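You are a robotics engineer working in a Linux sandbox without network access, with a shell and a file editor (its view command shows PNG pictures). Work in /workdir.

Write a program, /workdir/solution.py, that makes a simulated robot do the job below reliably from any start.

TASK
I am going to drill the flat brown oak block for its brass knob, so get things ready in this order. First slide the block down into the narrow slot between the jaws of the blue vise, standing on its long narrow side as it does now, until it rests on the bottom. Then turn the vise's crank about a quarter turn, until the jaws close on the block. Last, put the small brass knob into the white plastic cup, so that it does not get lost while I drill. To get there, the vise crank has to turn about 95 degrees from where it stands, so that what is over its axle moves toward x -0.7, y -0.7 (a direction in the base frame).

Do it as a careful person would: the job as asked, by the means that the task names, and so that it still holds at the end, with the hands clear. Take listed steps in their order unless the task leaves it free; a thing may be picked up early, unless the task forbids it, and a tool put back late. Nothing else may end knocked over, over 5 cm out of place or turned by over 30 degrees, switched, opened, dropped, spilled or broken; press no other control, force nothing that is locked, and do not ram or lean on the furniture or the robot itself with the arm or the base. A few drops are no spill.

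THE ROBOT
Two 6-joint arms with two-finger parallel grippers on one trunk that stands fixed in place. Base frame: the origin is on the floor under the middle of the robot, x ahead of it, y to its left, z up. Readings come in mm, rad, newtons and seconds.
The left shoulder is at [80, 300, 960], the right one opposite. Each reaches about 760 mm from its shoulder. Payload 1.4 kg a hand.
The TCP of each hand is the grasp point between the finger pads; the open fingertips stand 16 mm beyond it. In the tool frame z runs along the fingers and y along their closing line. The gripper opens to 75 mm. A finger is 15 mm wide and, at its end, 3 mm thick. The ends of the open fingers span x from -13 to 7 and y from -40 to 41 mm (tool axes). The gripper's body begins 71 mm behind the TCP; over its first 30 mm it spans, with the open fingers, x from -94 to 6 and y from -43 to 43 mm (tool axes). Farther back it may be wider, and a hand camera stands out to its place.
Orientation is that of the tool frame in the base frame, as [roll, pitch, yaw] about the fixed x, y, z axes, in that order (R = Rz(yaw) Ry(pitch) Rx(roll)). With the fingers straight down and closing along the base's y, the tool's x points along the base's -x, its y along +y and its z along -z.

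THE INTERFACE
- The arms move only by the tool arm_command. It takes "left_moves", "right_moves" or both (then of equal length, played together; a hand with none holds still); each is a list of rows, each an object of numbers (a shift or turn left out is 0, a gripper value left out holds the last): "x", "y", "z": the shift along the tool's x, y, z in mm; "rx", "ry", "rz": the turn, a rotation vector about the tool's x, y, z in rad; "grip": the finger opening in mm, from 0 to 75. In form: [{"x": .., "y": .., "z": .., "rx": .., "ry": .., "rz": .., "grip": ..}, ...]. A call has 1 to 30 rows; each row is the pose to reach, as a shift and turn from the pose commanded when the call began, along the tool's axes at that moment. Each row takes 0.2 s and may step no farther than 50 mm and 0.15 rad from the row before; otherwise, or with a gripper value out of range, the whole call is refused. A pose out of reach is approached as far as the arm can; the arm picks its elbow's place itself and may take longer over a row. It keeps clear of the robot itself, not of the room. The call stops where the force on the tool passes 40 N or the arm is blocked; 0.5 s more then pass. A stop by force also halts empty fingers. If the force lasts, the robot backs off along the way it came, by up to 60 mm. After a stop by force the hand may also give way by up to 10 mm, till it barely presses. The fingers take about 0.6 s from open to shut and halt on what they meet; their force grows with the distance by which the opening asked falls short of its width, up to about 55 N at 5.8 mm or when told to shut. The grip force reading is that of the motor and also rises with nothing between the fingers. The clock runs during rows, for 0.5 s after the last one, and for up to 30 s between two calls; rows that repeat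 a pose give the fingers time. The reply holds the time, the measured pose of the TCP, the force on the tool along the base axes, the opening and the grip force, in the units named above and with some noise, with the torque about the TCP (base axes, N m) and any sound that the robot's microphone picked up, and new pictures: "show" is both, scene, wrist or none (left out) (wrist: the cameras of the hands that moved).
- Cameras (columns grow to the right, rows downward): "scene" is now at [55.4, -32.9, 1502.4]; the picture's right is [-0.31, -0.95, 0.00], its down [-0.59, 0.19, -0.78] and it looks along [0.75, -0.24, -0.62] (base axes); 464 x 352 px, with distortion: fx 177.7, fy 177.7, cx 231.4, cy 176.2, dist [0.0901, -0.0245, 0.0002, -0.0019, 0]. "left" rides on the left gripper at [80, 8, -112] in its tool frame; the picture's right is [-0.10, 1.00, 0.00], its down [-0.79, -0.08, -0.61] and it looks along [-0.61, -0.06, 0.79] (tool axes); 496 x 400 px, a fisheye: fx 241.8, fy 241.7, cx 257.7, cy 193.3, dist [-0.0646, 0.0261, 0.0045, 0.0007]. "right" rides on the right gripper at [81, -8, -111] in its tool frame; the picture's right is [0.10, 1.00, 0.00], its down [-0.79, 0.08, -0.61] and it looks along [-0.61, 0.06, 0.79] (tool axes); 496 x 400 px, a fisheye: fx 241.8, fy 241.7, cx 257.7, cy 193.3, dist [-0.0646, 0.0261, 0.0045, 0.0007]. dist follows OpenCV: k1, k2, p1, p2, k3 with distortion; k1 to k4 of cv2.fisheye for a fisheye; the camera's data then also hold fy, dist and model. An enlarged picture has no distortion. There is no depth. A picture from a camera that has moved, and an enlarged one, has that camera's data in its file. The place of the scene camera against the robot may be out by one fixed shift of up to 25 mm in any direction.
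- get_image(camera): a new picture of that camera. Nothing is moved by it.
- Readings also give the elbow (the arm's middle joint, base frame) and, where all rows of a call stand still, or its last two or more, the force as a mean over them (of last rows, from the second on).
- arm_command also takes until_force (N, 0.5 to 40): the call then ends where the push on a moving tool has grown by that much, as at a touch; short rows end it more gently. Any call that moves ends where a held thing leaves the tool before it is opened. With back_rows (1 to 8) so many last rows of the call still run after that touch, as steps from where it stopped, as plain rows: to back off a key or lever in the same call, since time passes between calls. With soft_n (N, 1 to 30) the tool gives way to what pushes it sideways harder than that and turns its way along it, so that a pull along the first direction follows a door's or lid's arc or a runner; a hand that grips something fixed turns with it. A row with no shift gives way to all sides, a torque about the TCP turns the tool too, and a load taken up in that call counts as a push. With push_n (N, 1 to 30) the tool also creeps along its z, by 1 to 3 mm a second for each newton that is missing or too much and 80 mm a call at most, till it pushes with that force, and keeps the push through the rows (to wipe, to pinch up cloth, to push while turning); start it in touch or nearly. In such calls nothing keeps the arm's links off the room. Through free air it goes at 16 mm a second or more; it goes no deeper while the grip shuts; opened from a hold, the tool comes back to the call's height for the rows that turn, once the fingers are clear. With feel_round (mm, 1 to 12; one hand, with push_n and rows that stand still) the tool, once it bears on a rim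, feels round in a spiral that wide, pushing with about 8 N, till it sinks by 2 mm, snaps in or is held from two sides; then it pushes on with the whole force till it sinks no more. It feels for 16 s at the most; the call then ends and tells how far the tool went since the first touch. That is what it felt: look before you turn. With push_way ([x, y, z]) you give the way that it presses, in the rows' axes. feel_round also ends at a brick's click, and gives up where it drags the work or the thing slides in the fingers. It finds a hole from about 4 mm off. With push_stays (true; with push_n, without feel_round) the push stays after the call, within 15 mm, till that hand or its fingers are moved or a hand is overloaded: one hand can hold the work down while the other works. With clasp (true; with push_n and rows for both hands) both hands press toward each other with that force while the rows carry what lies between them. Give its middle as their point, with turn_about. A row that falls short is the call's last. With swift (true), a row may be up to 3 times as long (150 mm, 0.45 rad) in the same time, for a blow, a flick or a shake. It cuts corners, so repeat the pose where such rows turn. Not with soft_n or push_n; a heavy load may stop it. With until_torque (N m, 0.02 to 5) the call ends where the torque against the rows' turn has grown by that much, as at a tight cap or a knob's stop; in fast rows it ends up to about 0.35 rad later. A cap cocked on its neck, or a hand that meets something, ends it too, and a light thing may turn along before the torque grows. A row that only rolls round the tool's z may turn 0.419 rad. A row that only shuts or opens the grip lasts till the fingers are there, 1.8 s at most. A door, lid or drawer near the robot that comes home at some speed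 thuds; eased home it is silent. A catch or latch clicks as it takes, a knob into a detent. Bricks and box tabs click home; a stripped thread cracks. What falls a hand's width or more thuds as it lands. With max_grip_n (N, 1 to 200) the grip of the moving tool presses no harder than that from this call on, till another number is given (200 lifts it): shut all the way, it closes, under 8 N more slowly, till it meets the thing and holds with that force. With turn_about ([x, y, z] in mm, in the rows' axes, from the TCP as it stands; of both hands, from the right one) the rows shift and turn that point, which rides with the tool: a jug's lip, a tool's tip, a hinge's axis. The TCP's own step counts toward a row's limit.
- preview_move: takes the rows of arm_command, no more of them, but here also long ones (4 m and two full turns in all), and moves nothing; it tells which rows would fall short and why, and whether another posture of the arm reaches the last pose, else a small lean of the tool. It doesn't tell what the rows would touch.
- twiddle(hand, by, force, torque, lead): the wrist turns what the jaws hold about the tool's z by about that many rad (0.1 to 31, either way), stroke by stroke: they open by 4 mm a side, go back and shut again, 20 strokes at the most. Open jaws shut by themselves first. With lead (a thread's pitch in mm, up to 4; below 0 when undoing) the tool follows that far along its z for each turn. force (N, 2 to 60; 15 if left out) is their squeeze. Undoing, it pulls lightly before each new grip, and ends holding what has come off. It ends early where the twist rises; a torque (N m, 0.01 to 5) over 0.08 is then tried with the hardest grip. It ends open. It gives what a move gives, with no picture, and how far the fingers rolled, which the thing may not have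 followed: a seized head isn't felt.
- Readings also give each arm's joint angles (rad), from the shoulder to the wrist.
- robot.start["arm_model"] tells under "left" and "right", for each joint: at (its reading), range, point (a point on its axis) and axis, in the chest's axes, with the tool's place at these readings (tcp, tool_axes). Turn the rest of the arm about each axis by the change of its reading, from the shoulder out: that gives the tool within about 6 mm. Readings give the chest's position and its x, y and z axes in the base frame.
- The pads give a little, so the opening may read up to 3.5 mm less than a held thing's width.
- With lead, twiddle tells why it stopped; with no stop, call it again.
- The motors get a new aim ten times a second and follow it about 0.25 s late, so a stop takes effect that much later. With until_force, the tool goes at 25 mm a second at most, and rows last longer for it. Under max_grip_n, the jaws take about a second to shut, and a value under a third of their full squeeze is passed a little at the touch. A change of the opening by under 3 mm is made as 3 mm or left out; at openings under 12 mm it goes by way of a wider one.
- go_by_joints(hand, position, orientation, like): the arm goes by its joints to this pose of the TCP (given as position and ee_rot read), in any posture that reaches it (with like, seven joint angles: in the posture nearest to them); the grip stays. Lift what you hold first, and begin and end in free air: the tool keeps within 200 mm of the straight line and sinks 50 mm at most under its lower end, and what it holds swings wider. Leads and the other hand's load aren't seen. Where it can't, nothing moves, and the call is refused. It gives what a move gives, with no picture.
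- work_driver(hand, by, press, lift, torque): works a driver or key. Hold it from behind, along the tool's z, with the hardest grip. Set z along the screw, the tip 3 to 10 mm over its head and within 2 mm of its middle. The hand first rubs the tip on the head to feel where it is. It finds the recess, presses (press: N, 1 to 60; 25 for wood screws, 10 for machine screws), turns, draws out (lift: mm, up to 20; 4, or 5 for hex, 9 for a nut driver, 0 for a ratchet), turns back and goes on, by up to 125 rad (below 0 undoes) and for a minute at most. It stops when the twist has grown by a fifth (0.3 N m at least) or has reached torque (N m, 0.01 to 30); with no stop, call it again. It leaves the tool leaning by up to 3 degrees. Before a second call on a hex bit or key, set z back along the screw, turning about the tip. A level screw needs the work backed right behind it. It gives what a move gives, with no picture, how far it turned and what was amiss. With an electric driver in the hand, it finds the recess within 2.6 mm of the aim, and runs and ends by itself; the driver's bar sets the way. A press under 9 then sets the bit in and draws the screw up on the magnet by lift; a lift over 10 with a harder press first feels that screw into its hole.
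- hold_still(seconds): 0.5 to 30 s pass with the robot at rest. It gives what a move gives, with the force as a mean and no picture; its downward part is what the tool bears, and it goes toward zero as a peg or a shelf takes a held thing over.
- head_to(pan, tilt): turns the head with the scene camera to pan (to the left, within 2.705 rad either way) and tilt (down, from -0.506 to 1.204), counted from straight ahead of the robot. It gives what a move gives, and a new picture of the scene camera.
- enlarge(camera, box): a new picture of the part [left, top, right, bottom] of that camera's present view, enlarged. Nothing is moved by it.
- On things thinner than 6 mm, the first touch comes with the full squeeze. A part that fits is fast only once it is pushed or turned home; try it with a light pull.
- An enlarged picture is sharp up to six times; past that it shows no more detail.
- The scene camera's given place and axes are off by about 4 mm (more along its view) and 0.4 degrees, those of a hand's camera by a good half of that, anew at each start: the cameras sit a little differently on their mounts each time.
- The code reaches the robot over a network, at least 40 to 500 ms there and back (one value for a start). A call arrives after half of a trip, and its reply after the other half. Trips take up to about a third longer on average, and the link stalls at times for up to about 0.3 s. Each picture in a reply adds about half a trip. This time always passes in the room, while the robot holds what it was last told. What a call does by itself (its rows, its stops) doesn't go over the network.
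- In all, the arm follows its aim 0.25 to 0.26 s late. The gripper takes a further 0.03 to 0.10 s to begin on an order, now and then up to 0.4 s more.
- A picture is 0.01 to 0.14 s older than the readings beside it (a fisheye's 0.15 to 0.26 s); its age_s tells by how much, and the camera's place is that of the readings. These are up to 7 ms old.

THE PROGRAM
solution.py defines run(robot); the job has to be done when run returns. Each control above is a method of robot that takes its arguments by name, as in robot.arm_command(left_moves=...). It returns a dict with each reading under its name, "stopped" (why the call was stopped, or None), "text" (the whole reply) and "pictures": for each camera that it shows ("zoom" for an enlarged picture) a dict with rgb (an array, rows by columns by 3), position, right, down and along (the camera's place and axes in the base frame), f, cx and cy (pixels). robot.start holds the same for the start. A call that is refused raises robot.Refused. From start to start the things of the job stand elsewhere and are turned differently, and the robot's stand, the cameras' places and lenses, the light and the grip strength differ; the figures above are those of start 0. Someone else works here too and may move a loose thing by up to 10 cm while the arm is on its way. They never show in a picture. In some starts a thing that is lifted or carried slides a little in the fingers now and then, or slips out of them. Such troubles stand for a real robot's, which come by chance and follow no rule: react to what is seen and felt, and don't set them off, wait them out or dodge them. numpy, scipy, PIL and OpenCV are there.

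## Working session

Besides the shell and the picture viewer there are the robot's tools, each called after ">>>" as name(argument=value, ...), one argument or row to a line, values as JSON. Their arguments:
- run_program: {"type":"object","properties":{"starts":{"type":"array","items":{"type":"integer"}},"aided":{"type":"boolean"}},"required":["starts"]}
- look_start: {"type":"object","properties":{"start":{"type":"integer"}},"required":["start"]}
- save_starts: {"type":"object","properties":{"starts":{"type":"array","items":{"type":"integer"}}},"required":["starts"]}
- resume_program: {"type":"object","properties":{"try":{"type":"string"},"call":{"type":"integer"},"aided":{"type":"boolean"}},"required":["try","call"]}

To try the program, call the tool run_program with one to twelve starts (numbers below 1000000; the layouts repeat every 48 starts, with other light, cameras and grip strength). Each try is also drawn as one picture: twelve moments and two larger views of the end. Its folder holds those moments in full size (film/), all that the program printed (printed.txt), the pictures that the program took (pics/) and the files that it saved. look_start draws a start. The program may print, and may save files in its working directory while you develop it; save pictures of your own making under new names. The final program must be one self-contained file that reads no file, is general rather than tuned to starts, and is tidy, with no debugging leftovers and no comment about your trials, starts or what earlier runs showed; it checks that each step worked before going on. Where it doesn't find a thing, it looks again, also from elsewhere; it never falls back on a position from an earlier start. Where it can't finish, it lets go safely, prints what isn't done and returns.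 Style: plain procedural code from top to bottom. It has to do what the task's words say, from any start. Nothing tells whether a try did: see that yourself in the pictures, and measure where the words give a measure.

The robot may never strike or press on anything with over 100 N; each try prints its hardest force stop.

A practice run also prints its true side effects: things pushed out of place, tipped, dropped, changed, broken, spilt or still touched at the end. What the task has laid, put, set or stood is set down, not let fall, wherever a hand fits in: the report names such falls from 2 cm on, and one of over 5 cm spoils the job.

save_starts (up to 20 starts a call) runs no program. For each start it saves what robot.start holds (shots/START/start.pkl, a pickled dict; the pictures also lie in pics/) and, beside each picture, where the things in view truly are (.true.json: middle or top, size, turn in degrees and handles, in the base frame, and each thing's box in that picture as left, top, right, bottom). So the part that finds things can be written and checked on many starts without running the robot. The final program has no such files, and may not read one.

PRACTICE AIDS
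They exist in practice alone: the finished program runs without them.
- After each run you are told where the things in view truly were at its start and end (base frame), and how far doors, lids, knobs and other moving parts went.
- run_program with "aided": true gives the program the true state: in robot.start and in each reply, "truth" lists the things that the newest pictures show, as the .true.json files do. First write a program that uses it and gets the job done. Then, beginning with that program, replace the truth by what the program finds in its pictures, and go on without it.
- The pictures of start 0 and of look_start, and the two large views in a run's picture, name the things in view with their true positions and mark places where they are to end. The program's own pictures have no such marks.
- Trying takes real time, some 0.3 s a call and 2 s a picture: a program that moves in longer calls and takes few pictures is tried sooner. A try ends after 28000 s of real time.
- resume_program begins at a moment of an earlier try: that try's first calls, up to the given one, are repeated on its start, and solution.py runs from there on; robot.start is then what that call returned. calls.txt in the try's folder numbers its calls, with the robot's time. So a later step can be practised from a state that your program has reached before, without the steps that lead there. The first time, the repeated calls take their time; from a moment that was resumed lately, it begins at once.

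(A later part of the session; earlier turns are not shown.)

```bash
cd /workdir; cat vis.py vm.py vfit.py; cat e5.py e6.py e7.py
```

```text
import numpy as np, cv2, json, itertools
from scipy.spatial import ConvexHull
from scipy.spatial.transform import Rotation as Rot
from scipy.ndimage import map_coordinates, gaussian_filter1d
def load(f):
    c=json.load(open(f.replace('.png','.json')))
    for k in ('position','right','down','along'): c[k]=np.array(c[k],float)
    c['rgb']=cv2.imread(f)[:,:,::-1].copy(); return c
def frame(R=np.eye(3),t=(0,0,0)):
    T=np.eye(4); T[:3,:3]=R; T[:3,3]=t; return T
def cam_frame(c):
    u,_,v=np.linalg.svd(np.array([c['right'],c['down'],c['along']]).T); return frame(u@v,c['position'])
def apply(T,P): return P@T[:3,:3].T+T[:3,3]
def twist(x): return frame(Rot.from_rotvec(x[3:6]).as_matrix(),x[:3])
inv=np.linalg.inv
def pix(c,Q):
    x,y,z=Q[...,0],Q[...,1],Q[...,2]; k=c.get('dist')
    if c.get('model')=='fisheye':
        r=np.hypot(x,y); t=np.arctan2(r,z); t2=t*t
        s=t*(1+t2*(k[0]+t2*(k[1]+t2*(k[2]+t2*k[3]))))/np.maximum(r,1e-9); u,v=x*s,y*s
    else:
        u,v=x/z,y/z
        if k is not None:
            r2=u*u+v*v; s=1+r2*(k[0]+r2*(k[1]+r2*k[4]))
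            u,v=u*s+2*k[2]*u*v+k[3]*(r2+2*u*u),v*s+k[2]*(r2+2*v*v)+2*k[3]*u*v
    return np.stack([c['cx']+c['f']*u,c['cy']+c.get('fy',c['f'])*v],-1)
def boxv(x0,x1,y0,y1,z0,z1,r=0.,smooth=True):
    D=np.eye(3)
    if smooth and r>0: 
        D=np.array([d for d in itertools.product((0,1,2),repeat=3) if max(d)==2],float); D/=np.linalg.norm(D,axis=1)[:,None]
    c=np.array([x0+x1,y0+y1,z0+z1])/2; h=np.array([x1-x0,y1-y0,z1-z0])/2
    return np.vstack([c+np.array(s)*(h-r+r*D) for s in itertools.product((-1,1),repeat=3)])
def rod(axis,rings,c=(0,0),n=24):
    a=np.arange(n)*2*np.pi/n
    V=np.vstack([np.stack([c[0]+r*np.cos(a),c[1]+r*np.sin(a),np.full(n,h)],1) for h,r in rings])
    return V if axis==2 else V[:,[2,0,1]]
def solid(V,tag):
    H=ConvexHull(V).equations; H=H[np.unique(H.round(4),axis=0,return_index=True)[1]]
    return dict(V=V,H=H,tag=tag)
def first_hit(parts,eye,P,skip=None):
    best=np.full(len(P),np.inf); who=np.full(len(P),-1)
    for k,p in enumerate(parts):
        if k==skip: continue
        a=(P-eye)@p['H'][:,:3].T; b=-(p['H'][:,:3]@eye+p['H'][:,3])
        t=b/np.where(np.abs(a)<1e-9,1e-9,a)
        t0=np.where(a<0,t,0).max(1); t1=np.where(a>=0,t,np.inf).min(1)
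        hit=(t0<t1)&(t0<best); best[hit]=t0[hit]; who[hit]=k
    return best,who
def outline(parts,T,c,step=5):
    """T: model -> camera"""
    eye=inv(T)[:3,3]; out=[]
    for k,p in enumerate(parts):
        Q=apply(T,p['V']); m=Q.mean(0); m/=np.linalg.norm(m); e1=np.cross([0,1,0],m); e1/=np.linalg.norm(e1); e2=np.cross(m,e1)
        d=Q@m
        if d.min()<3: continue
        uv=np.stack([Q@e1/d,Q@e2/d],1)*c['f']; h=ConvexHull(uv).vertices; g=np.roll(h,-1)
        L=np.linalg.norm(uv[g]-uv[h],axis=1); S=np.r_[0,np.cumsum(L)]; s=np.arange(step/2,S[-1],max(step,S[-1]/400))
        i=np.searchsorted(S,s)-1; w=(s-S[i])/L[i]; a,b=h[i],g[i]; w=w*d[a]/(w*d[a]+(1-w)*d[b])
        P=p['V'][a]+(p['V'][b]-p['V'][a])*w[:,None]
        N=np.cross(p['V'][b]-p['V'][a],P-eye); N/=np.linalg.norm(N,axis=1)[:,None]
        off=N*np.linalg.norm(P-eye,axis=1)[:,None]/c['f']
        ti,_=first_hit(parts,eye,P-1.0*off,k); to,who=first_hit(parts,eye,P+2.5*off,k)
        q=apply(T,P); u=pix(c,q); t=pix(c,apply(T,P+0.01*(p['V'][b]-p['V'][a])))-u
        n=np.stack([t[:,1],-t[:,0]],1); n/=np.linalg.norm(n,axis=1)[:,None]+1e-12
        Hh,W=c['rgb'].shape[:2]
        ok=(ti>0.995)&(to>0.995)&(q[:,2]>1)&(u[:,0]>2)&(u[:,0]<W-3)&(u[:,1]>2)&(u[:,1]<Hh-3)
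        for j in np.flatnonzero(ok): out.append((k,a[j],b[j],w[j],*P[j],*u[j],*n[j],who[j]))
    o=np.array(out).reshape(-1,12)
    return dict(part=o[:,0].astype(int),a=o[:,1].astype(int),b=o[:,2].astype(int),w=o[:,3],P=o[:,4:7],u=o[:,7:9],n=o[:,9:11],behind=o[:,11].astype(int))
def warm(rgb):
    f=cv2.GaussianBlur(rgb.astype(np.float32),(0,0),0.7)+6; return np.log(f[...,0]/f[...,2])
def draw(c,o,sc=2,col=(0,255,0),im=None):
    if im is None: im=cv2.resize(c['rgb'][:,:,::-1],None,fx=sc,fy=sc,interpolation=cv2.INTER_CUBIC)
    for u in (o['u'] if isinstance(o,dict) else o): cv2.circle(im,(int(round(((u[0]+.5)*sc-.5)*4)),int(round(((u[1]+.5)*sc-.5)*4))),4,col,-1,cv2.LINE_AA,2)
    return im
def tile(ims,cols):
    H=max(i.shape[0] for i in ims); W=max(i.shape[1] for i in ims)
    M=np.zeros((H*((len(ims)+cols-1)//cols),W*min(cols,len(ims)),3),np.uint8)
    for k,i in enumerate(ims): M[k//cols*H:k//cols*H+i.shape[0],k%cols*W:k%cols*W+i.shape[1]]=i
    return M
def blueness(rgb):
    f=cv2.GaussianBlur(rgb.astype(np.float32),(0,0),0.7)+6
    return 1/(1+np.exp(np.clip((0.5-np.log(f[...,2]/f[...,0]))/0.12,-30,30)))
def profile(img,o,reach):
    s=np.arange(-reach,reach+0.01,0.5); U=o['u'][:,None]+s[None,:,None]*o['n'][:,None]
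    return s,cv2.remap(img,U[...,0].astype(np.float32),U[...,1].astype(np.float32),cv2.INTER_LINEAR,borderMode=cv2.BORDER_REPLICATE)
def peak(s,g,reach):
    k=np.argmax((g*np.exp(-0.5*(s/reach)**2))[:,1:-1],1)+1; i=np.arange(len(k))
    for _ in range(3):
        k=np.clip(k+(g[i,k+1]>g[i,k]).astype(int)-(g[i,k-1]>g[i,k]).astype(int),1,len(s)-2)
    a,b,c=g[i,k-1],g[i,k],g[i,k+1]
    return s[k]+0.5*np.clip(0.5*(a-c)/np.minimum(a-2*b+c,-1e-9),-1,1),b
def sub(o,m): return {k:v[m] for k,v in o.items()}
from vis import *
P0=dict(pl_in=21,pl_out=24,pl_w=50,pl_z0=22,pl_z1=50,
 mj0=-60,mj1=-26,mj_w=50,mj_z0=5,mj_z1=48,mj_r=7,
 lo0=-68,lo1=-38,lo_w=30,lo_z0=-55,lo_z1=8,lo_r=7,
 fj0=25,fj1=55,fj_w=50,fj_z0=5,fj_z1=50,fj_r=7,
 bd0=22,bd1=125,bd_w=40,bd_z0=-75,bd_z1=8,bd_r=9,
 bs0=5,bs1=150,bs_w=75,bs_z0=-80,bs_z1=-68,bs_r=4,
 an0=60,an1=120,an_w=28,an_z0=8,an_z1=20,
 bar_w=20,bar_z0=-45,bar_z1=-5,sh_w=25,sh_z0=-3,
 sp_r=10,sp0=-170,h0=-228,h1=-168,h_r=11,arm=-162,fpl_in=21,fpl_out=25)
def verts(p):
    g=lambda k:boxv(p[k+'0'],p[k+'1'],-p[k+'_w'],p[k+'_w'],p[k+'_z0'],p[k+'_z1'],p.get(k+'_r',0),k!='bs')
    return [(g('mj'),1),(g('lo'),1),(g('fj'),1),(g('bd'),1),(g('bs'),1),
      (boxv(-p['pl_out'],-p['pl_in'],-p['pl_w'],p['pl_w'],p['pl_z0'],p['pl_z1']),0),(boxv(p['fpl_in'],p['fpl_out'],-p['pl_w'],p['pl_w'],p['pl_z0'],p['pl_z1']),0),
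      (g('an'),0),(boxv(p['lo1']-1,p['bd0']+1,-p['bar_w'],p['bar_w'],p['bar_z0'],p['bar_z1']),0),(boxv(-30,p['bd0']+1,-p['sh_w'],p['sh_w'],p['sh_z0'],0),0),
      (rod(0,[(p['sp0'],p['sp_r']),(p['lo0'],p['sp_r'])],(0,-28)),0),(rod(0,[(p['h0'],p['h_r']),(p['h1'],p['h_r'])],(0,47)),2),(rod(2,[(-28,6),(47,6)],(p['arm'],0)),0)]
VF={0:(731.3,-66.4,-45),3:(695.9,-31.1,-45),24:(564,270,0)}
def vf(s): x,y,a=VF[s]; return frame(Rot.from_euler('z',a,degrees=True).as_matrix(),(x,y,958))
VIEWS=[(0,'runs/004_start0/pics/004_zoom.png'),(0,'runs/004_start0/pics/005_zoom.png'),(3,'runs/006_start3/pics/004_zoom.png'),(24,'runs/006_start24/pics/004_zoom.png')]+[(3,f'runs/006_start3/pics/{k:03d}_zoom.png') for k in (11,19,25)]+[(24,f'runs/006_start24/pics/{k:03d}_zoom.png') for k in (8,11,15,19,26)]
if __name__=='__main__':
    parts=[solid(*v) for v in verts(P0)]; ims=[]
    for s,f in VIEWS:
        c=load(f); ims.append(draw(c,outline(parts,inv(cam_frame(c))@vf(s),c,3),1))
    cv2.imwrite('pics/m.png',tile(ims,4))
from vm import *
import pickle
from scipy.optimize import least_squares
p=dict(P0); 
for k in ('pl_z1','mj_z1','fj_z1'): p[k]+=8
p['pl_z0']+=10; p['mj_z0']+=8; p['fj_z0']+=8; p['an_z1']+=8; p['an_z0']+=12; p['bd_z1']+=8; p['lo_z1']+=8
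C=[load(f) for s,f in VIEWS]; T=[inv(cam_frame(c))@vf(s) for c,(s,f) in zip(C,VIEWS)]; B=[blueness(c['rgb']) for c in C]
F=[cv2.GaussianBlur(c['rgb'].astype(np.float32),(0,0),0.7)**0.5 for c in C]
def match(parts,i,reach,allb=False):
    o=outline(parts,T[i],C[i],4); tag=np.array([q['tag']==1 for q in parts]+[False])
    pol=tag[o['part']].astype(int)-tag[o['behind']]
    s,v=profile(B[i],o,reach+3); g=-gaussian_filter1d(v,max(1.5,reach/4),axis=1,order=1)*pol[:,None]*max(1.5,reach/4)*2.5
    d,st=peak(s,g,reach); ok=(pol!=0)&(st>0.3)
    if allb:
        s,v=profile(F[i],o,reach+3); g=np.linalg.norm(gaussian_filter1d(v,1.5,axis=1,order=1),axis=2)
        d2,st2=peak(s,g,reach); use=(pol==0)&~tag[o['part']]&(st2>0.15); d=np.where(use,d2,d); ok|=use
        near=(pol!=0)&(np.abs(d2-d)<1.5); d=np.where(near,d2,d)
    o['t']=o['u']+d[:,None]*o['n']; return sub(o,ok)
def pose_fit(parts,i,reach):
    o=match(parts,i,reach); T0=T[i]
    f=lambda x:np.r_[((pix(C[i],apply(T0@twist(x*[1,1,1,.01,.01,.01]),o['P']))-o['t'])*o['n']).sum(1),x*0.05*reach]
    x=least_squares(f,np.zeros(6),loss='cauchy',f_scale=reach/3).x; T[i]=T0@twist(x*[1,1,1,.01,.01,.01])
parts=[solid(*v) for v in verts(p)]
for i in range(len(C)):
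    for reach in (50,40,40,30,20,14,10): pose_fit(parts,i,reach)
keys=[k for k in p if k not in('pl_w','pl_in','fpl_in')]
for it,reach in enumerate((14,12,10,8,8,6,6,5,4,4,3,3,2.5,2.5)):
    parts=[solid(*v) for v in verts(p)]
    O=[match(parts,i,reach,it>3) for i in range(len(C))]; p0=np.array([p[k] for k in keys],float)
    def f(x):
        q=dict(p); q.update(zip(keys,p0+x[:len(keys)])); V=[v for v,t in verts(q)]; off=np.r_[0,np.cumsum([len(v) for v in V])]; V=np.vstack(V); r=[x[:len(keys)]*0.3]
        for i,o in enumerate(O):
            P=V[off[o['part']]+o['a']]*(1-o['w'][:,None])+V[off[o['part']]+o['b']]*o['w'][:,None]
            y=x[len(keys)+6*i:][:6]; r+=[((pix(C[i],apply(T[i]@twist(y*[1,1,1,.01,.01,.01]),P))-o['t'])*o['n']).sum(1),y*0.1]
        return np.concatenate(r)
    R=least_squares(f,np.zeros(len(keys)+6*len(C)),loss='cauchy',f_scale=reach/3,max_nfev=6); x=R.x
    p.update(zip(keys,p0+x[:len(keys)]))
    for i in range(len(C)): T[i]=T[i]@twist(x[len(keys)+6*i:][:6]*[1,1,1,.01,.01,.01])
    print(it,np.median(np.abs(R.fun)).round(2),end='; ')
print({k:round(float(v),1) for k,v in p.items()}); pickle.dump((p,T),open('vfit.pkl','wb'))
parts=[solid(*v) for v in verts(p)]
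cv2.imwrite('pics/m.png',tile([draw(c,outline(parts,t,c,4),1) for c,t in zip(C,T)],4))
for (s,f),c,t in zip(VIEWS,C,T):
    Ct=vf(s)@inv(t); Cr=cam_frame(c); tcp=np.array([0,-5,137.])
    print(f[5:],'dpos',(Ct[:3,3]-Cr[:3,3]).round(1),'drot',np.degrees(Rot.from_matrix(Ct[:3,:3]@Cr[:3,:3].T).as_rotvec()).round(1),'dtcp',(apply(Ct,tcp)-apply(Cr,tcp)).round(1))
def run(robot):
    T=truth(robot.start); h='right'
    gj(robot,'right',[230,-520,1050.],tool(-0.9,0.3))
    gj(robot,'left',[230,520,1050.],tool(0.9,0.3))
    v=np.array(T['vise jaws']['top']); n=np.array(T['vise crank']['axis']); n/=np.linalg.norm(n); a=np.cross(Z,n)
    r=robot.head_to(pan=float(np.arctan2(v[1]-60,v[0])),tilt=0.7); c=r['pictures']['scene']; T=truth(r)
    zoom(robot,'scene',c,v+Z*30,36)
    b=np.array(T['oak block']['centre']); y=np.radians((T['oak block']['yaw']+90)%180-90); d=np.array([np.cos(y),np.sin(y),0])
    R=tool(y,np.radians(85)); g=b-48*d+Z*15
    gj(robot,h,g-60*d+Z*120,R)
    r=mv(robot,h,g-60*d+Z*60,show='wrist')
    T=truth(r); b=np.array(T['oak block']['centre']); g=b-48*d+Z*15
    r=settle(robot,h,g,R,r=r); robot.get_image(camera=h)
    r=mv(robot,h,*CMD[h],grip=0)
    r=mv(robot,h,g+Z*170,step=15,show='wrist'); tb(zoom(robot,'scene',c,b+Z*150,30),'oak block')
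    if r['stopped']: return
    R=tool(np.arctan2(a[1],a[0]),np.radians(85)); p=v-70*a+Z*(60+52+15)
    r=settle(robot,h,p-20*a,R,n=1,r=r,step=15)
    for i,(s,z) in enumerate([(25,75),(25,75),(20,45),(17,20),(15,0),(15,-4)]):
        if r['stopped']: return
        r=settle(robot,h,p,R,r=r,n=2,step=10,show='wrist'); t=tb(zoom(robot,'scene',c,v+Z*60-20*a,36),'oak block')['oak block']
        p,Rm=pose(r,h); p=p+v-s*a+Z*(z+37.5)-t['centre']; dy=np.radians((np.degrees(np.arctan2(a[1],a[0]))-t['yaw']+90)%180-90); R=rot(Z,dy)@R
    r=settle(robot,h,p,R,r=r,n=3,step=10,show='wrist'); tb(zoom(robot,'scene',c,v+Z*60-20*a,36),'oak block')
    r=mv(robot,h,*CMD[h],grip=42,show='wrist'); tb(r,'oak block')
    r=mv(robot,h,CMD[h][0]-60*a,show='wrist'); tb(zoom(robot,'scene',c,v+Z*60-20*a,36),'oak block')
def run(robot):
    v=np.array([731.3,4.3,958]); n=np.array([1,-1,0])/2**.5; a=np.cross(Z,n); h='right'
    CMD[h]=pose(robot.start,h); R=CMD[h][1]
    r=mv(robot,h,*CMD[h],grip=0)
    for s in (85,72,68,64):
        r=settle(robot,h,v-s*a+Z*48+[3,-3,0],R,r=r,n=1,step=8,show='wrist'); tb(r,'oak block')
    mv(robot,h,v-130*a+Z*120,grip=60)
    gj(robot,'right',[330,-450,1100.],tool(-0.3,1.0))
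    c=robot.get_image(camera='scene')['pictures']['scene']; h='left'
    P=lambda f,x:v+x*n-28*Z+rot(n,f)@(75*Z)
    Rf=lambda f:tool(-np.pi/4,np.pi/2,f-0.3)
    r=gj(robot,h,P(0,-290),Rf(0)); r=settle(robot,h,P(0,-270),Rf(0),r=r,show='wrist')
    r=settle(robot,h,P(0,-205),Rf(0),r=r,show='wrist')
    r=mv(robot,h,*CMD[h],grip=0,show='wrist',max_grip_n=30); zoom(robot,'scene',c,v-120*n,45)
    for f in range(15,150,15):
        f=np.radians(f); r=mv(robot,h,P(f,-205),Rf(min(f,2.2)),show='wrist'); t=truth(zoom(robot,'scene',c,v-120*n,45))
        print('     cmd',round(np.degrees(f)),'crank',t['vise crank']['now'],'jaw',t['vise jaw']['now'],t['oak block']['centre'],r['left_torque'])
    r=mv(robot,h,*pose(r,h)); r=mv(robot,h,*CMD[h],grip=60); mv(robot,h,CMD[h][0]-70*n)
    t=truth(zoom(robot,'scene',c,v-120*n,45)); print('crank',t['vise crank']['now'],'jaw',t['vise jaw']['now'])
    gj(robot,'left',[230,520,1050.],tool(0.9,0.3))
    h='right'; T=truth(robot.get_image(camera='scene')); k=np.array(T['cabinet knob']['centre']); cup=np.array(T['oil measuring cup']['centre'])
    R=tool(0.0,np.radians(50)); r=gj(robot,h,k+Z*140-[40,0,0],R)
    r=settle(robot,h,k+Z*50-[40,0,0],R,r=r,show='wrist'); r=settle(robot,h,k+Z*12,R,r=r,show='wrist')
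    r=mv(robot,h,*CMD[h],grip=0,show='wrist'); r=mv(robot,h,k+Z*170,show='wrist'); tb(r,'cabinet knob')
    R=tool(0.1,np.radians(70)); r=settle(robot,h,cup+Z*90,R,r=r,show='wrist'); tb(zoom(robot,'scene',c,cup+Z*50,30),'cabinet knob')
    r=mv(robot,h,*CMD[h],grip=35,show='wrist'); r=mv(robot,h,CMD[h][0]+[-80,0,60]); tb(zoom(robot,'scene',c,cup+Z*50,30),'cabinet knob')
KP=np.array([80,80,80,10,10,10.])
def jac(h,q):
    return np.array([(fk(h,q+d*1e-4)[0]-fk(h,q)[0])/1e-4/1000 for d in np.eye(6)]).T
def run(robot):
    v=np.array([731.3,4.3,958]); n=np.array([1,-1,0])/2**.5; a=np.cross(Z,n)
    c=robot.get_image(camera='scene')['pictures']['scene']; h='left'
    P=lambda f,x=-200:v+x*n-28*Z+rot(n,f)@(75*Z)
    Rf=lambda f:rot(n,f-np.radians(30))@tool(-np.pi/4,np.radians(72))
    R=Rf(0)
    def show():
        t=truth(zoom(robot,'scene',c,v-80*n,40)); b=np.array(t['oak block']['centre'])-v
        print('     crank',t['vise crank']['now'],'jaw',t['vise jaw']['now'],'block n %.1f a %.1f z %.1f'%(b@n,b@a,b[2]),t['oak block']['yaw'],t['oak block']['tilt']); return t['vise crank']['now']
    r=gj(robot,h,P(0)-80*R[:,2],R)
    r=settle(robot,h,P(0)+[-4,-6,-2],R,r=r,n=2,show='wrist')
    r=mv(robot,h,*CMD[h],grip=0,show='wrist')
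    off=pose(r,h)[0]-P(0); F=4; f=0; g=0
    for st in [20,20,15,10,5,5,5,5,5,5,5,5,5,5]:
        g=min(g+np.radians(st),f+np.radians(st+3)); q=ik(h,P(g)+off,Rf(g))[0]; t=np.cross(n,rot(n,g)@Z)
        qc=q+jac(h,q).T@(F*t)/KP
        r=mv(robot,h,*fk(h,qc),step=10); d=pose(r,h)[0]-off-(v-28*Z); f1=np.arctan2(-d@a,d@Z)
        print('     F',F,'aim',round(np.degrees(g)),'read',round(np.degrees(f1),1),end=''); k=show()
        if g-f1>np.radians(4): F+=2
        f=f1
        if r['stopped'] or F>14 or k>112: break
    r=mv(robot,h,*pose(r,h)); show(); r=mv(robot,h,*CMD[h],grip=60); mv(robot,h,CMD[h][0]-70*CMD[h][1][:,2]); show()
    for i in range(4): robot.hold_still(seconds=3); show()
```

View /workdir/start0/pics/000_scene.png

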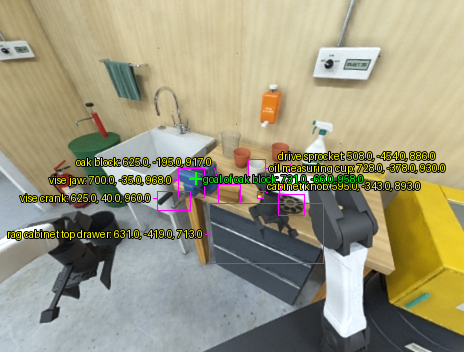

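```bash
cd /workdir; ls runs runs/009_start9 runs/009_start9/pics | head -120; cat runs/009_start9/printed.txt; cat shots/9/pics/*scene.true.json | head -c 5000
```

```text
runs:
002_start1
004_start0
005_start24
005_start3
006_start24
006_start3
007_start12
008_start12
009_start9
010_start9
011_start9
012_start9

runs/009_start9:
calls.txt
film
film.png
pics
printed.txt
solution.py

runs/009_start9/pics:
000_left.json
000_left.png
000_right.json
000_right.png
000_scene.json
000_scene.png
003_scene.json
003_scene.png
004_zoom.json
004_zoom.png
006_right.json
006_right.png
011_right.json
011_right.png
013_right.json
013_right.png
015_zoom.json
015_zoom.png
017_right.json
017_right.png
018_right.json
018_right.png
020_zoom.json
020_zoom.png
021_right.json
021_right.png
022_right.json
022_right.png
023_zoom.json
023_zoom.png
024_right.json
024_right.png
025_right.json
025_right.png
027_zoom.json
027_zoom.png
028_right.json
028_right.png
029_right.json
029_right.png
030_zoom.json
030_zoom.png
031_right.json
031_right.png
033_zoom.json
033_zoom.png
034_right.json
034_right.png
035_zoom.json
035_zoom.png
036_right.json
036_right.png
037_right.json
037_right.png
038_right.json
038_right.png
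040_zoom.json
040_zoom.png
041_right.json
041_right.png
042_right.json
042_right.png
043_zoom.json
043_zoom.png
  1.4 gj r [ 230 -521 1045] e [ 0 -1 -5] dq [  0 -12  -7   5  -7  -8] F [ 0  2 -4] w 75.0 0 
  3.0 gj l [ 233  524 1053] e [3 4 3] dq [-4 -5 13  8  1 15] F [1 2 3] w 75.0 0 
  6.7 gj r [ 523 -133 1057] e [0 0 5] dq [ 3  8  9 -9  7  5] F [-1 -1  2] w 75.0 0 
  7.8  r [ 524 -133  998] e [1 1 6] dq [  1   9  12 -14   7   5] F [ 0 -1  4] w 75.0 0 
  9.3  r [ 576 -130  926] e [-4  0  0] dq [ -4  11 -13  -4  -5   3] F [-6 -1  2] w 75.0 0 
 10.3  r [ 584 -128  935] e [-2  0  2] dq [-5  7 -9  5 -5  3] F [-4  0  0] w 75.0 0 
 11.2  r [ 584 -128  935] e [-1  1  4] dq [-5  5 -4 14 -5  1] F [0 1 1] w 75.0 0 
 13.4  r [ 583 -129  931] e [-1  0  1] dq [-3  3 -4 -2 -3  1] F [-2  0  1] w 29.4 59 
 16.6  r [ 581 -128 1072] e [ -1   0 -30] dq [  1 -27 -19 -31   3   1] F [ 0  0 -5] w 29.4 59 
    oak block ([627.0, -124.0, 1053.0], 5.0, 5, None)
 19.4  r [ 663  -58 1101] e [ -4   1 -17] dq [ -5   3 -28 -29 -10  -5] F [-10  -3  -4] w 29.4 59 
 20.8  r [ 683  -49 1084] e [ -3  -2 -18] dq [  2   4 -32 -23  -2  -6] F [-9 -3 -4] w 29.4 59 
 21.9  r [ 683  -46 1086] e [ -2  -3 -16] dq [  5  -6 -10 -41   3  -3] F [-3 -2 -2] w 29.4 59 
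    oak block ([717.0, -7.0, 1068.0], 45.0, 3, None)
 23.5  r [ 682  -50 1075] e [  1   1 -30] dq [ -1 -29  -1 -48  -2  -3] F [12  5 -1] w 29.4 59 
 24.8  r [ 680  -52 1086] e [  2   2 -31] dq [ -5 -34   6 -56  -7  -2] F [10  3  1] w 29.4 59 
    oak block ([712.0, -9.0, 1068.0], 45.0, 3, None)
 26.2  r [ 682  -58 1087] e [  2   1 -33] dq [ -3 -34   0 -53 -10   0] F [8 2 0] w 29.4 59 
 27.3  r [ 681  -57 1086] e [  2   1 -35] dq [ -4 -36  -5 -50  -8   1] F [ 0  0 -3] w 29.4 59 
    oak block ([714.0, -15.0, 1069.0], 45.0, 3, None)
 29.1  r [ 682  -56 1078] e [ -1  -2 -16] dq [  3  -8   1 -56  -1   2] F [2 1 1] w 29.4 59 
 30.8  r [ 683  -53 1063] e [ -2  -4 -12] dq [  4   3  -8 -43   3   2] F [-8 -2 -1] w 29.4 59 
    oak block ([717.0, -13.0, 1047.0], 45.0, 3, None)
 32.9  r [ 686  -49 1030] e [ -2  -4 -12] dq [  7  -2  -1 -50   9   1] F [-7 -2 -1] w 29.4 58 
    oak block ([720.0, -10.0, 1013.0], 44.0, 3, None)
 34.5  r [ 687  -46 1013] e [ -2  -4 -12] dq [  4  -1  -2 -48  -3  -1] F [-1  0  1] w 29.4 58 
    oak block ([721.0, -7.0, 997.0], 45.0, 3, None)
 36.0  r [ 687  -45 1012] e [-1 -3 -8] dq [  2   3  -6 -31  -6  -2] F [-7 -3  0] w 29.4 59 
 37.1  r [ 687  -45 1012] e [-1 -3 -4] dq [  0   7 -10 -15  -9  -3] F [-2 -1  0] w 29.4 58 
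 38.2  r [ 687  -46 1012] e [-1 -2  0] dq [ -1  10 -13   2 -12  -4] F [-4 -1  0] w 29.4 59 
    oak block ([720.0, -5.0, 996.0], 45.0, 3, None)
 39.9  r [ 687  -46 1012] e [-1 -2  0] dq [  1  10 -12  -2 -10  -4] F [-4 -2 -1] w 42.3 0 
    oak block ([722.0, -6.0, 995.0], 45.0, 0, None)
 41.3  r [ 648  -85 1005] e [ 3  1 -6] dq [ -2 -17  18 -17  -8  -8] F [ 8  2 -1] w 42.3 0 
    oak block ([722.0, -7.0, 995.0], 42.0, 0, None)
{"time_s": 0.0, "things": [{"name": "oak block", "centre": [630.0, -124.0, 917.0], "size": [100.0, 30.0, 75.0], "yaw": 5.0, "tilt": 0, "foot_top_z": [880.0, 955.0], "box": [237, 149, 250, 179]}, {"name": "vise jaws", "top": [731.0, 4.0, 958.0], "size": [100.0, 42.0], "yaw": -135.0}, {"name": "vise crank", "centre": [625.0, 111.0, 960.0], "handles": [[590.0, 145.0, 1005.0]], "moves": "turns", "axis": [0.71, -0.71, 0.0], "pivot": [679.0, 57.0, 930.0], "now": 0.0, "shut_open": [0.0, 360.0], "box": [160, 150, 200, 172]}, {"name": "cabinet knob", "centre": [566.0, -303.0, 893.0], "size": [32.0, 32.0, 27.0], "yaw": 139.0, "tilt": 0, "foot_top_z": [880.0, 907.0], "box": [285, 172, 294, 181]}, {"name": "oil measuring cup", "centre": [739.0, -220.0, 930.0], "size": [84.0, 82.0, 100.0], "yaw": 46.0, "tilt": 0, "foot_top_z": [880.0, 980.0], "box": [252, 127, 273, 157]}, {"name": "drive sprocket", "centre": [482.0, -409.0, 886.0], "size": [120.0, 120.0, 12.0], "yaw": 45.0, "tilt": 0, "foot_top_z": [880.0, 892.0], "box": [308, 186, 318, 196]}, {"name": "drive sprocket", "centre": [383.0, -508.0, 886.0], "size": [120.0, 120.0, 12.0], "yaw": 45.0, "tilt": 0, "foot_top_z": [880.0, 892.0], "box": [347, 203, 391, 232]}, {"name": "rag cabinet top drawer", "centre": [631.0, -349.0, 713.0], "handles": [[516.0, -233.0, 804.0]], "moves": "slides", "axis": [-0.71, 0.71, 0.0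], "now": -0.0, "shut_open": [0.0, 392.0], "box": [221, 172, 342, 260]}, {"name": "valve cover", "centre": [532.0, -600.0, 902.0], "size": [170.0, 100.0, 45.0], "yaw": 45.0, "tilt": 0, "foot_top_z": [880.0, 925.0], "box": [347, 161, 399, 181]}, {"name": "vise jaw", "centre": [700.0, 36.0, 968.0], "moves": "slides", "axis": [0.71, -0.71, 0.0], "now": 0.0, "shut_open": [0.0, 42.0], "box": [188, 126, 236, 162]}]}
```

```bash
cd /workdir; cat mont.py; P=runs/009_start9/pics; python3 mont.py pics/m.png 4 1 $P/003_scene.png $P/004_zoom.png $P/006_right.png $P/011_right.png $P/013_right.png $P/015_zoom.png $P/020_zoom.png $P/021_right.png $P/030_zoom.png $P/031_right.png $P/042_right.png $P/043_zoom.png
```

```text
import sys,cv2,numpy as np
out=sys.argv[1]; cols=int(sys.argv[2]); sc=float(sys.argv[3]); fs=sys.argv[4:]
ims=[cv2.resize(cv2.imread(f),None,fx=sc,fy=sc,interpolation=cv2.INTER_CUBIC if sc>1 else cv2.INTER_AREA) for f in fs]
H=max(i.shape[0] for i in ims); W=max(i.shape[1] for i in ims)
M=np.zeros((H*((len(ims)+cols-1)//cols),W*min(cols,len(ims)),3),np.uint8)
for k,(i,f) in enumerate(zip(ims,fs)):
    y,x=k//cols*H,k%cols*W; M[y:y+i.shape[0],x:x+i.shape[1]]=i
    cv2.putText(M,'/'.join(f.split('/')[-3:]).replace('pics/','').replace('.png',''),(x+3,y+12),0,0.4,(0,255,255),1)
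cv2.imwrite(out,M)
```

View /workdir/pics/m.png

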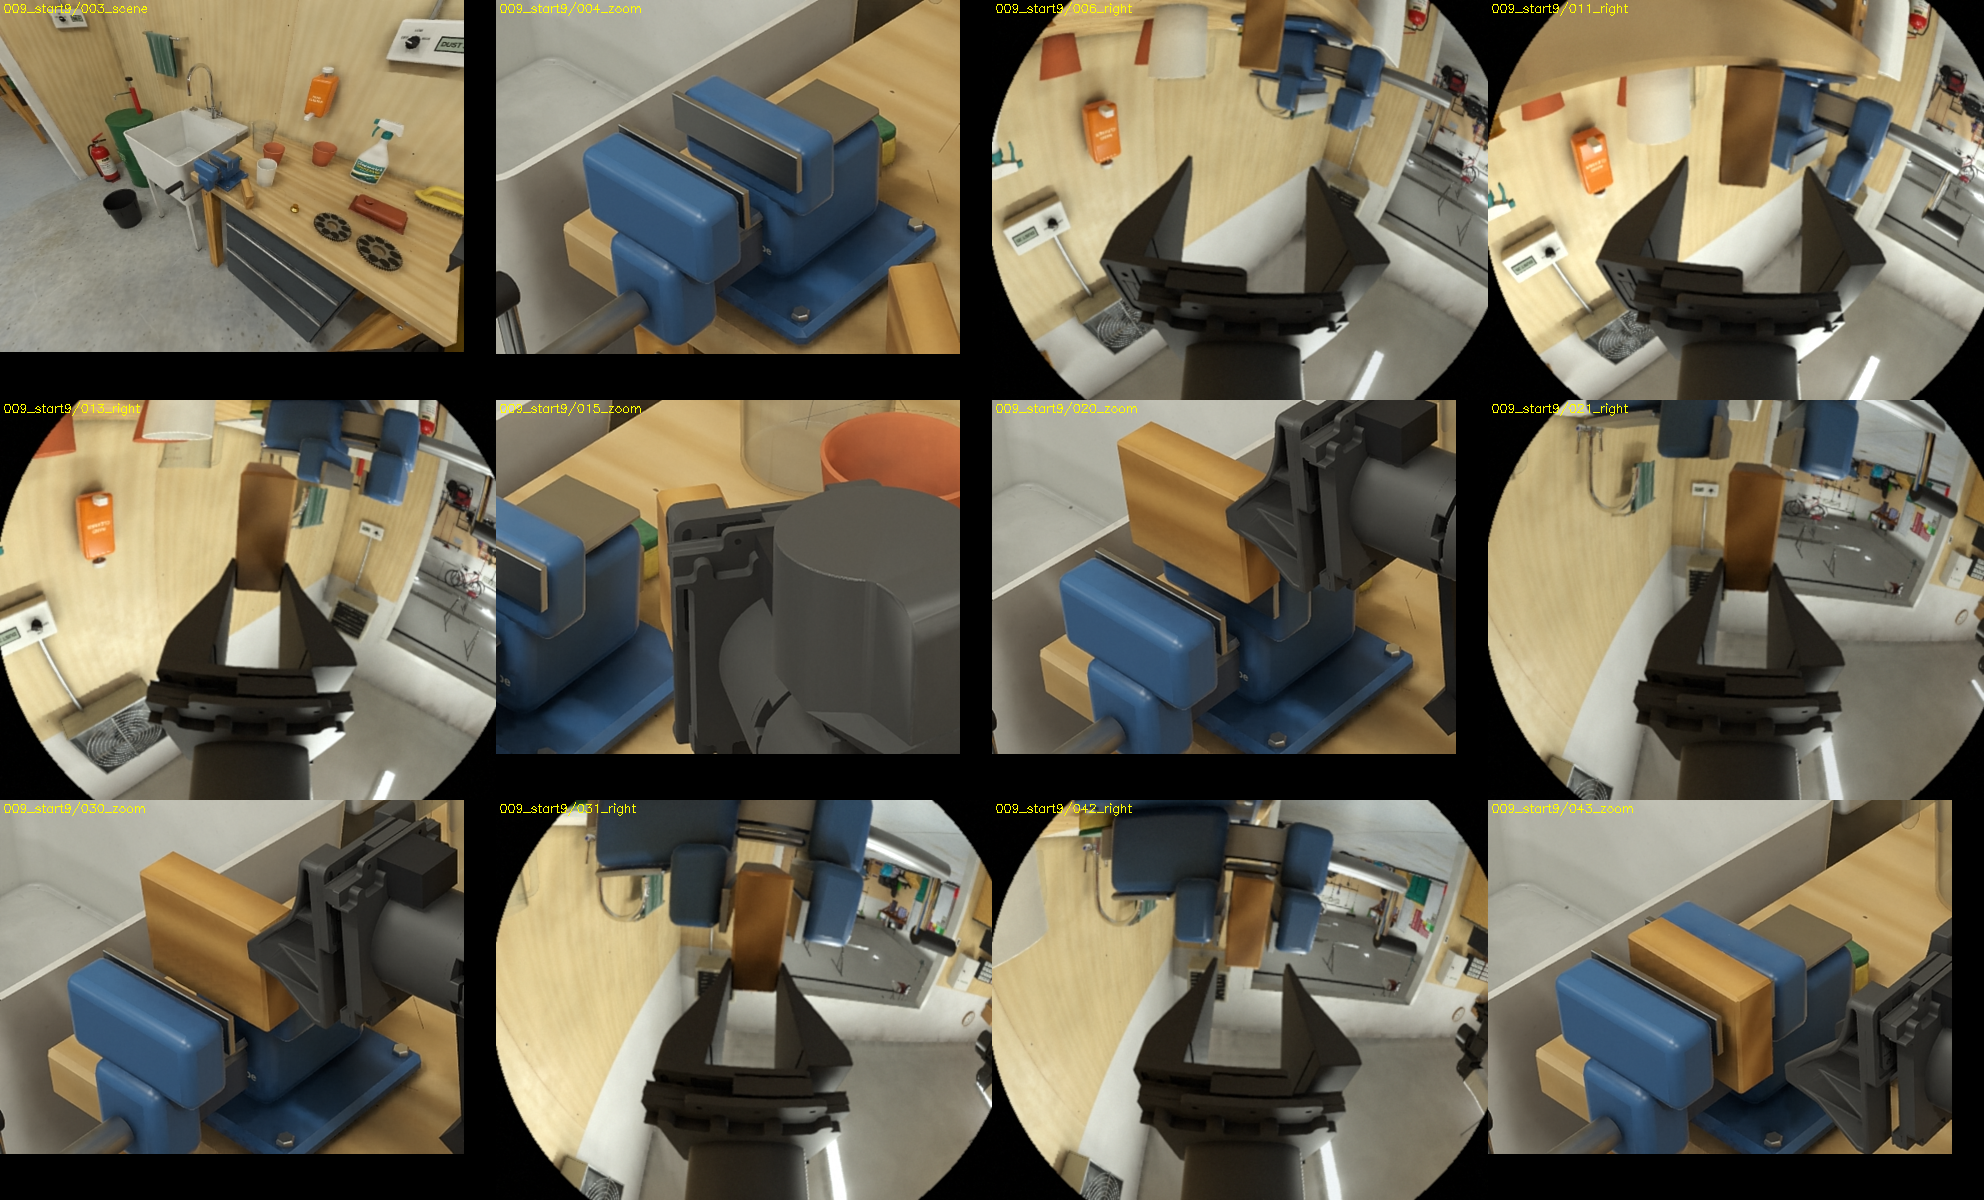

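```bash
cd /workdir; cat runs/010_start9/printed.txt | cut -c1-200; echo; cat runs/011_start9/printed.txt | cut -c1-200; echo;  cat runs/012_start9/printed.txt | cut -c1-200
```

```text
 43.2  r [ 647  -85 1005] e [-1  0  0] dq [ 1  0 -1  0  7  2] F [5 2 0] w 0.0 45 
 45.0  r [ 672  -63 1018] e [-3 -4 11] dq [  7  28 -23  18  18   6] F [-7 -2  0] w 0.0 45 
    oak block ([722.0, -7.0, 995.0], 42.0, 0, None)
 46.5  r [ 684  -50 1008] e [-2 -4 14] dq [  7  31 -28  33  12  13] F [-12  -4   0] w 0.0 45 
    oak block ([724.0, -5.0, 996.0], 43.0, 0, None)
 47.5  r [ 687  -48 1008] e [-1 -5 17] dq [  8  33 -23  26   6  14] F [-2 -2  1] w 0.0 45 
    oak block ([727.0, -2.0, 995.0], 43.0, 0, None)
 48.6  r [ 689  -44 1005] e [ 0 -6 16] dq [  9  34 -25  30   5  12] F [-7 -3  0] w 0.0 45 
    oak block ([730.0, 1.0, 995.0], 43.0, 0, None)
 50.3  r [ 639  -89 1082] e [-1 -1  4] dq [  5   6 -11  25  10   6] F [6 2 0] w 60.0 0 
 51.9 gj r [ 333 -452 1102] e [ 3 -2  2] dq [ -4  -5   4  13 -10  -7] F [ 3 -1  2] w 60.0 0 
 54.0 gj l [ 528  210 1014] e [2 1 9] dq [  2  11   9   2  -6 -11] F [0 0 4] w 75.0 0 
 54.9  l [536 193 996] e [-2  0  0] dq [ -1   3 -11  12  -3  -8] F [-6  1  0] w 75.0 0 
 56.0  l [ 541  195 1002] e [-1 -1 -3] dq [-1 -3 -5  2  2 -1] F [-5 -1  0] w 75.0 0 
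 57.1  l [ 542  196 1003] e [ 0  0 -5] dq [-1 -7  0 -9  3  4] F [ 0  0 -2] w 75.0 0 
 58.6  l [ 583  151 1014] e [-3  1  3] dq [  2  14 -16  12   2   0] F [-7  1  2] w 75.0 0 
 59.7  l [ 586  149 1004] e [-3  1  3] dq [  2  12 -16  11   0  -4] F [-4  0  1] w 75.0 0 
 62.9  l [ 583  142 1008] e [-6 -6  6] dq [-5  9 -8 21 30 -5] F [-2  0  0] w 21.1 27 
 65.3  l [ 580  137 1009] e [7 1 6] dq [ -2 -11  19  16 -27  -4] F [ 9 -3  0] w 19.9 28 
     cmd 15 crank -0.2 jaw -0.0 [730.0, 1.0, 995.0] [0.0, 0.07, -0.09]
 67.1  l [ 570  126 1007] e [10  3 12] dq [  1 -12  23  37 -30  -6] F [11 -3  1] w 19.9 28 
     cmd 30 crank 15.2 jaw 0.3 [730.0, 1.0, 995.0] [-0.09, 0.17, 0.12]
 69.0  l [ 560  116 1002] e [11  4 19] dq [  4  -3  28  40 -31 -10] F [ 8 -4  0] w 19.7 28 
     cmd 45 crank 30.4 jaw 0.2 [730.0, 1.0, 995.0] [-0.08, 0.07, 0.32]
 70.8  l [551 107 993] e [10  3 25] dq [  1  12  28  30 -37  -2] F [ 8 -2  4] w 19.7 28 
     cmd 60 crank 46.0 jaw 0.6 [730.0, 1.0, 995.0] [-0.02, 0.1, 0.08]
 72.8  l [544 101 981] e [ 9  3 31] dq [  5  20  27  49 -19  -9] F [ 5 -2  2] w 19.7 28 
     cmd 75 crank 61.0 jaw 0.9 [730.0, 1.0, 995.0] [-0.27, -0.11, 0.07]
 74.7  l [540  98 966] e [ 6  1 36] dq [ 5 28 20 62 -4  3] F [0 1 6] w 19.7 28 
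     cmd 90 crank 77.0 jaw 0.9 [730.0, 1.0, 995.0] [-0.02, 0.15, -0.01]
 77.0  l [560  84 958] e [ 24 -15  47] dq [  1  59 118 -80  34 -77] F [-12   4   6] w 20.2 30 stopped in row 3 (left hand): the force on the tool passed its limit a
     cmd 105 crank 90.6 jaw 3.6 [726.0, -5.0, 995.0] [0.16, 0.38, -0.16]
 86.9  l [593  81 955] e [ 52 -22  63] dq [  222  -246  1559 -2622  1106    54] F [-8  7  2] w 9.7 30 
     cmd 120 crank 38.7 jaw 0.4 [726.0, -5.0, 995.0] [-0.02, -0.65, -0.2]
 88.3  l [592  81 955] e [ 44 -30  78] dq [  189  -159  1503 -2656  1073   -52] F [0 1 1] w 9.5 30 
     cmd 135 crank 38.7 jaw 0.5 [726.0, -5.0, 995.0] [0.14, -0.1, -0.05]
 89.8  l [592  81 955] e [0 0 0] dq [    0   525  -495 -3136     7  3106] F [0 1 1] w 9.5 30 
 91.2  l [598  82 955] e [5 1 0] dq [    2   525  -495 -3094    -1  3105] F [ 2  1 -1] w 59.8 0 
 92.2  l [598  82 955] e [ 55 -49   0] dq [ -91  394 -495 2010   89 4416] F [2 1 1] w 59.8 0 
crank 48.1 jaw 0.5
 94.2 gj l [ 234  524 1051] e [4 4 1] dq [ -4 -14  13  10   0   1] F [4 5 4] w 60.0 0 
 96.0 gj r [ 523 -303 1030] e [-3  0 -4] dq [ -1   6 -15  -1   1   5] F [ 1 -1  1] w 60.0 0 
 97.3  r [ 532 -303  952] e [2 0 6] dq [  1   2  19 -19   3   6] F [0 1 2] w 60.0 0 
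 98.4  r [ 526 -304  941] e [ 2 -1  4] dq [  1   0  14 -11   2   6] F [3 0 1] w 60.0 0 
 99.7  r [ 560 -302  901] e [-4  0  0] dq [ -1   9  -9 -10   0   4] F [-5  0  0] w 60.0 0 
100.8  r [ 568 -302  906] e [-2  2  1] dq [-3  9 -9 -1  1  3] F [-4 -1  0] w 60.0 0 
101.8  r [ 568 -303  907] e [0 1 3] dq [-2  7 -3  2  2  0] F [-5  1 -1] w 60.0 0 
103.3  r [ 572 -304  911] e [4 1 7] dq [-1  7 -1 21  4  1] F [-2  1  0] w 0.0 45 
105.4  r [ 567 -303 1057] e [ 1  0 -6] dq [  2  -5 -16  14   5   4] F [-3  0 -4] w 0.0 45 
    cabinet knob ([564.0, -303.0, 893.0], 153.0, 0, None)
107.8  r [ 737 -222 1028] e [-2 -3  1] dq [  5   3   5 -20   4  -1] F [-15  -2  -4] w 0.0 45 
109.0  r [ 741 -220 1031] e [ 0 -3 11] dq [  5   7  22 -16   3   0] F [7 0 2] w 0.0 45 
110.1  r [ 739 -220 1017] e [ 1 -3  8] dq [ 5  6  8 -1  1  0] F [8 0 3] w 0.0 46 
    cabinet knob ([564.0, -303.0, 893.0], 153.0, 0, None)
111.7  r [ 739 -219 1014] e [ 0 -2  5] dq [5 6 4 1 1 0] F [-1  0  1] w 35.0 0 
113.4  r [ 663 -218 1066] e [ 4 -1 -2] dq [  4 -15  10  10   3   5] F [3 2 0] w 35.0 0 
    cabinet knob ([564.0, -303.0, 893.0], 153.0, 0, None)

 53.9 gj l [ 565  218 1042] e [ 0 -2  7] dq [ -6  25 -13  24  -9  -7] F [-10  -5  -2] w 75.0 0 
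 55.0  l [ 570  198 1010] e [-2  2 -5] dq [  2 -11   4 -25   0  13] F [-5 -1 -3] w 75.0 0 
 56.4  l [ 585  142 1008] e [ 1  0 -3] dq [ 0 -9  4  1  6 -2] F [14  2  3] w 75.0 0 
 57.5  l [ 581  143 1006] e [-1 -1 -1] dq [ 0 -4  1 -3 12 -2] F [3 0 0] w 75.0 0 
 58.6  l [ 581  144 1004] e [-2  0 -2] dq [ 2 -2 -9  0 14 -3] F [-4 -1 -2] w 75.0 0 
 60.0  l [ 580  141 1010] e [-4 -3  4] dq [-2  1  2 -7 30  6] F [-8 -2  0] w 20.6 59 
 61.9  l [ 572  129 1010] e [9 5 3] dq [13 -7  7 44  8 -5] F [9 1 2] w 20.6 59 
     F 2 aim 10 read 10.8 crank 8.8 jaw -0.0 [730.0, 1.0, 995.0] 44.0 []
 63.6  l [ 563  120 1008] e [12  5  7] dq [10 -2 15 38 -6 12] F [14 -3  2] w 20.6 60 
     F 2 aim 21 read 20.1 crank 19.5 jaw 0.0 [730.0, 1.0, 995.0] 44.0 []
 65.1  l [ 559  116 1006] e [16  8 13] dq [16  7 14 53 -8 19] F [4 6 6] w 20.2 59 
     F 2 aim 30 read 24.7 crank 25.1 jaw 0.7 [730.0, 1.0, 995.0] 44.0 []
 66.8  l [ 554  113 1003] e [31 16 28] dq [ 33  19  29  87 -32  33] F [11  2  6] w 20.1 59 
     F 5 aim 35 read 29.2 crank 29.0 jaw 0.5 [730.0, 1.0, 995.0] 44.0 []
 68.8  l [550 108 999] e [48 20 43] dq [ 44  31  46 131 -57  34] F [8 4 6] w 20.1 59 
     F 8 aim 39 read 34.6 crank 33.6 jaw 0.5 [730.0, 1.0, 995.0] 44.0 []
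 70.7  l [544 103 994] e [66 20 62] dq [ 47  51  54 190 -83  38] F [3 6 8] w 20.1 59 
     F 11 aim 45 read 41.4 crank 39.7 jaw 0.5 [730.0, 1.0, 995.0] 44.0 []
 72.2  l [540  99 988] e [67 13 72] dq [ 39  57  64 189 -83  36] F [ 6  4 11] w 20.1 59 
     F 11 aim 51 read 47.7 crank 47.0 jaw 0.5 [730.0, 1.0, 995.0] 44.0 []
 73.8  l [531  92 968] e [62  4 66] dq [ 23  46  60 180 -77  38] F [4 2 7] w 20.9 59 
     F 11 aim 58 read 64.4 crank 79.6 jaw 0.5 [730.0, 1.0, 995.0] 44.0 []
 76.1  l [508 113 928] e [42 13 60] dq [ 113   -3  234 -177  117 -142] F [1 1 1] w 0.0 41 stopped in row 1 (left hand): the held thing left the tool; the comman
     F 11 aim 74 read 95.5 crank 98.1 jaw 6.3 [733.0, 0.0, 1000.0] 45.0 []
 77.4  l [508 113 928] e [0 1 0] dq [ 1 -1  0 -3  2  0] F [0 0 0] w 0.0 41 
 78.8  l [508 114 928] e [0 1 0] dq [ 1 -1  0 -3  2  0] F [0 1 0] w 59.8 0 
 80.1  l [472 141 978] e [ 3 -2 -1] dq [ -6 -13  11   0  -7  -9] F [ 6 -2  1] w 59.8 0 
crank 98.2 jaw 6.3
 82.2 gj l [ 231  521 1046] e [ 1  1 -4] dq [-4 -8 -7  5 -2 10] F [2 2 2] w 59.8 0 
 84.0 gj r [ 522 -303 1029] e [-4  0 -4] dq [  1   4 -14  -5   8  12] F [-4  0 -2] w 60.0 0 
 85.3  r [ 532 -302  954] e [1 1 7] dq [  0   7  15 -14   6   8] F [ 3 -1  2] w 60.0 0 
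 86.8  r [ 567 -304  889] e [-3  0  1] dq [ 1 10 -5 -9  5  6] F [-8  0  0] w 60.0 0 
 87.9  r [ 573 -303  896] e [-2  0  2] dq [ 1 12 -7 -4  5  4] F [-4  0  1] w 60.0 0 
 89.3  r [ 575 -303  898] e [0 0 5] dq [ 1 10 -2  0  5  3] F [-2 -1  0] w 24.1 59 
 91.4  r [ 567 -302 1050] e [  1   1 -12] dq [ -1 -21  -7   3   4   3] F [-2  0 -5] w 24.1 59 
    cabinet knob ([559.0, -303.0, 1047.0], 144.0, 4, None)
 93.7  r [ 734 -224 1032] e [-4 -2 -4] dq [  4  10 -18 -15   3  -4] F [-15  -2  -4] w 24.0 58 
 94.8  r [ 740 -220 1020] e [-3 -2 -5] dq [  3   6 -11 -16  -1  -5] F [-10  -1  -3] w 24.0 59 
    cabinet knob ([733.0, -220.0, 1017.0], 148.0, 19, None)
 96.9  r [ 739 -220 1020] e [-4 -3 -5] dq [  3   8 -15 -18  -1  -5] F [2 0 1] w 40.0 0 
 98.6  r [ 667 -218 1083] e [ 4 -1 -2] dq [  4 -12   3  16   8   4] F [9 0 2] w 40.0 0 
    cabinet knob ([772.0, -219.0, 897.0], 30.0, 180, None)

 53.7 gj l [ 544  208 1031] e [-1 -1  5] dq [ -3  16  -9  11 -11  -4] F [-4 -1  1] w 75.0 0 
     F 4 aim 20 read 21.6     crank 21.4 jaw 0.5 block n 1.4 a -3.3 z 37.0 44.0 0
     F 4 aim 40 read 38.0     crank 42.3 jaw 0.5 block n 1.4 a -3.3 z 37.0 44.0 0
     F 4 aim 55 read 50.8     crank 57.7 jaw 0.8 block n 1.4 a -3.3 z 37.0 44.0 0
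     F 6 aim 64 read 59.5     crank 67.0 jaw 0.7 block n 1.4 a -3.3 z 37.0 44.0 0
     F 8 aim 68 read 65.9     crank 73.2 jaw 0.8 block n 1.4 a -3.3 z 37.0 44.0 0
     F 8 aim 73 read 70.6     crank 78.4 jaw 0.9 block n 1.4 a -3.3 z 37.0 44.0 0
     F 8 aim 78 read 76.0     crank 83.8 jaw 1.0 block n 1.4 a -3.3 z 37.0 44.0 0
     F 8 aim 83 read 81.1     crank 89.5 jaw 1.0 block n 1.4 a -3.3 z 37.0 44.0 0
     F 8 aim 88 read 85.7     crank 94.4 jaw 1.2 block n 1.4 a -3.3 z 37.0 44.0 0
     F 8 aim 93 read 90.9     crank 99.7 jaw 1.2 block n 1.4 a -3.3 z 37.0 44.0 0
     F 8 aim 98 read 95.9     crank 104.7 jaw 1.3 block n 1.4 a -3.3 z 37.0 44.0 0
     F 8 aim 103 read 101.3     crank 110.0 jaw 1.5 block n 1.4 a -3.3 z 37.0 44.0 0
     F 8 aim 108 read 106.5     crank 114.9 jaw 1.5 block n 1.4 a -3.3 z 37.0 44.0 0
     crank 115.1 jaw 1.4 block n 1.4 a -3.3 z 37.0 44.0 0
     crank 115.1 jaw 1.4 block n 1.4 a -3.3 z 37.0 44.0 0
     crank 115.1 jaw 1.4 block n 1.4 a -3.3 z 37.0 44.0 0
     crank 115.1 jaw 1.4 block n 1.4 a -3.3 z 37.0 44.0 0
     crank 115.1 jaw 1.4 block n 1.4 a -3.3 z 37.0 44.0 0
     crank 115.1 jaw 1.4 block n 1.4 a -3.3 z 37.0 44.0 0
```

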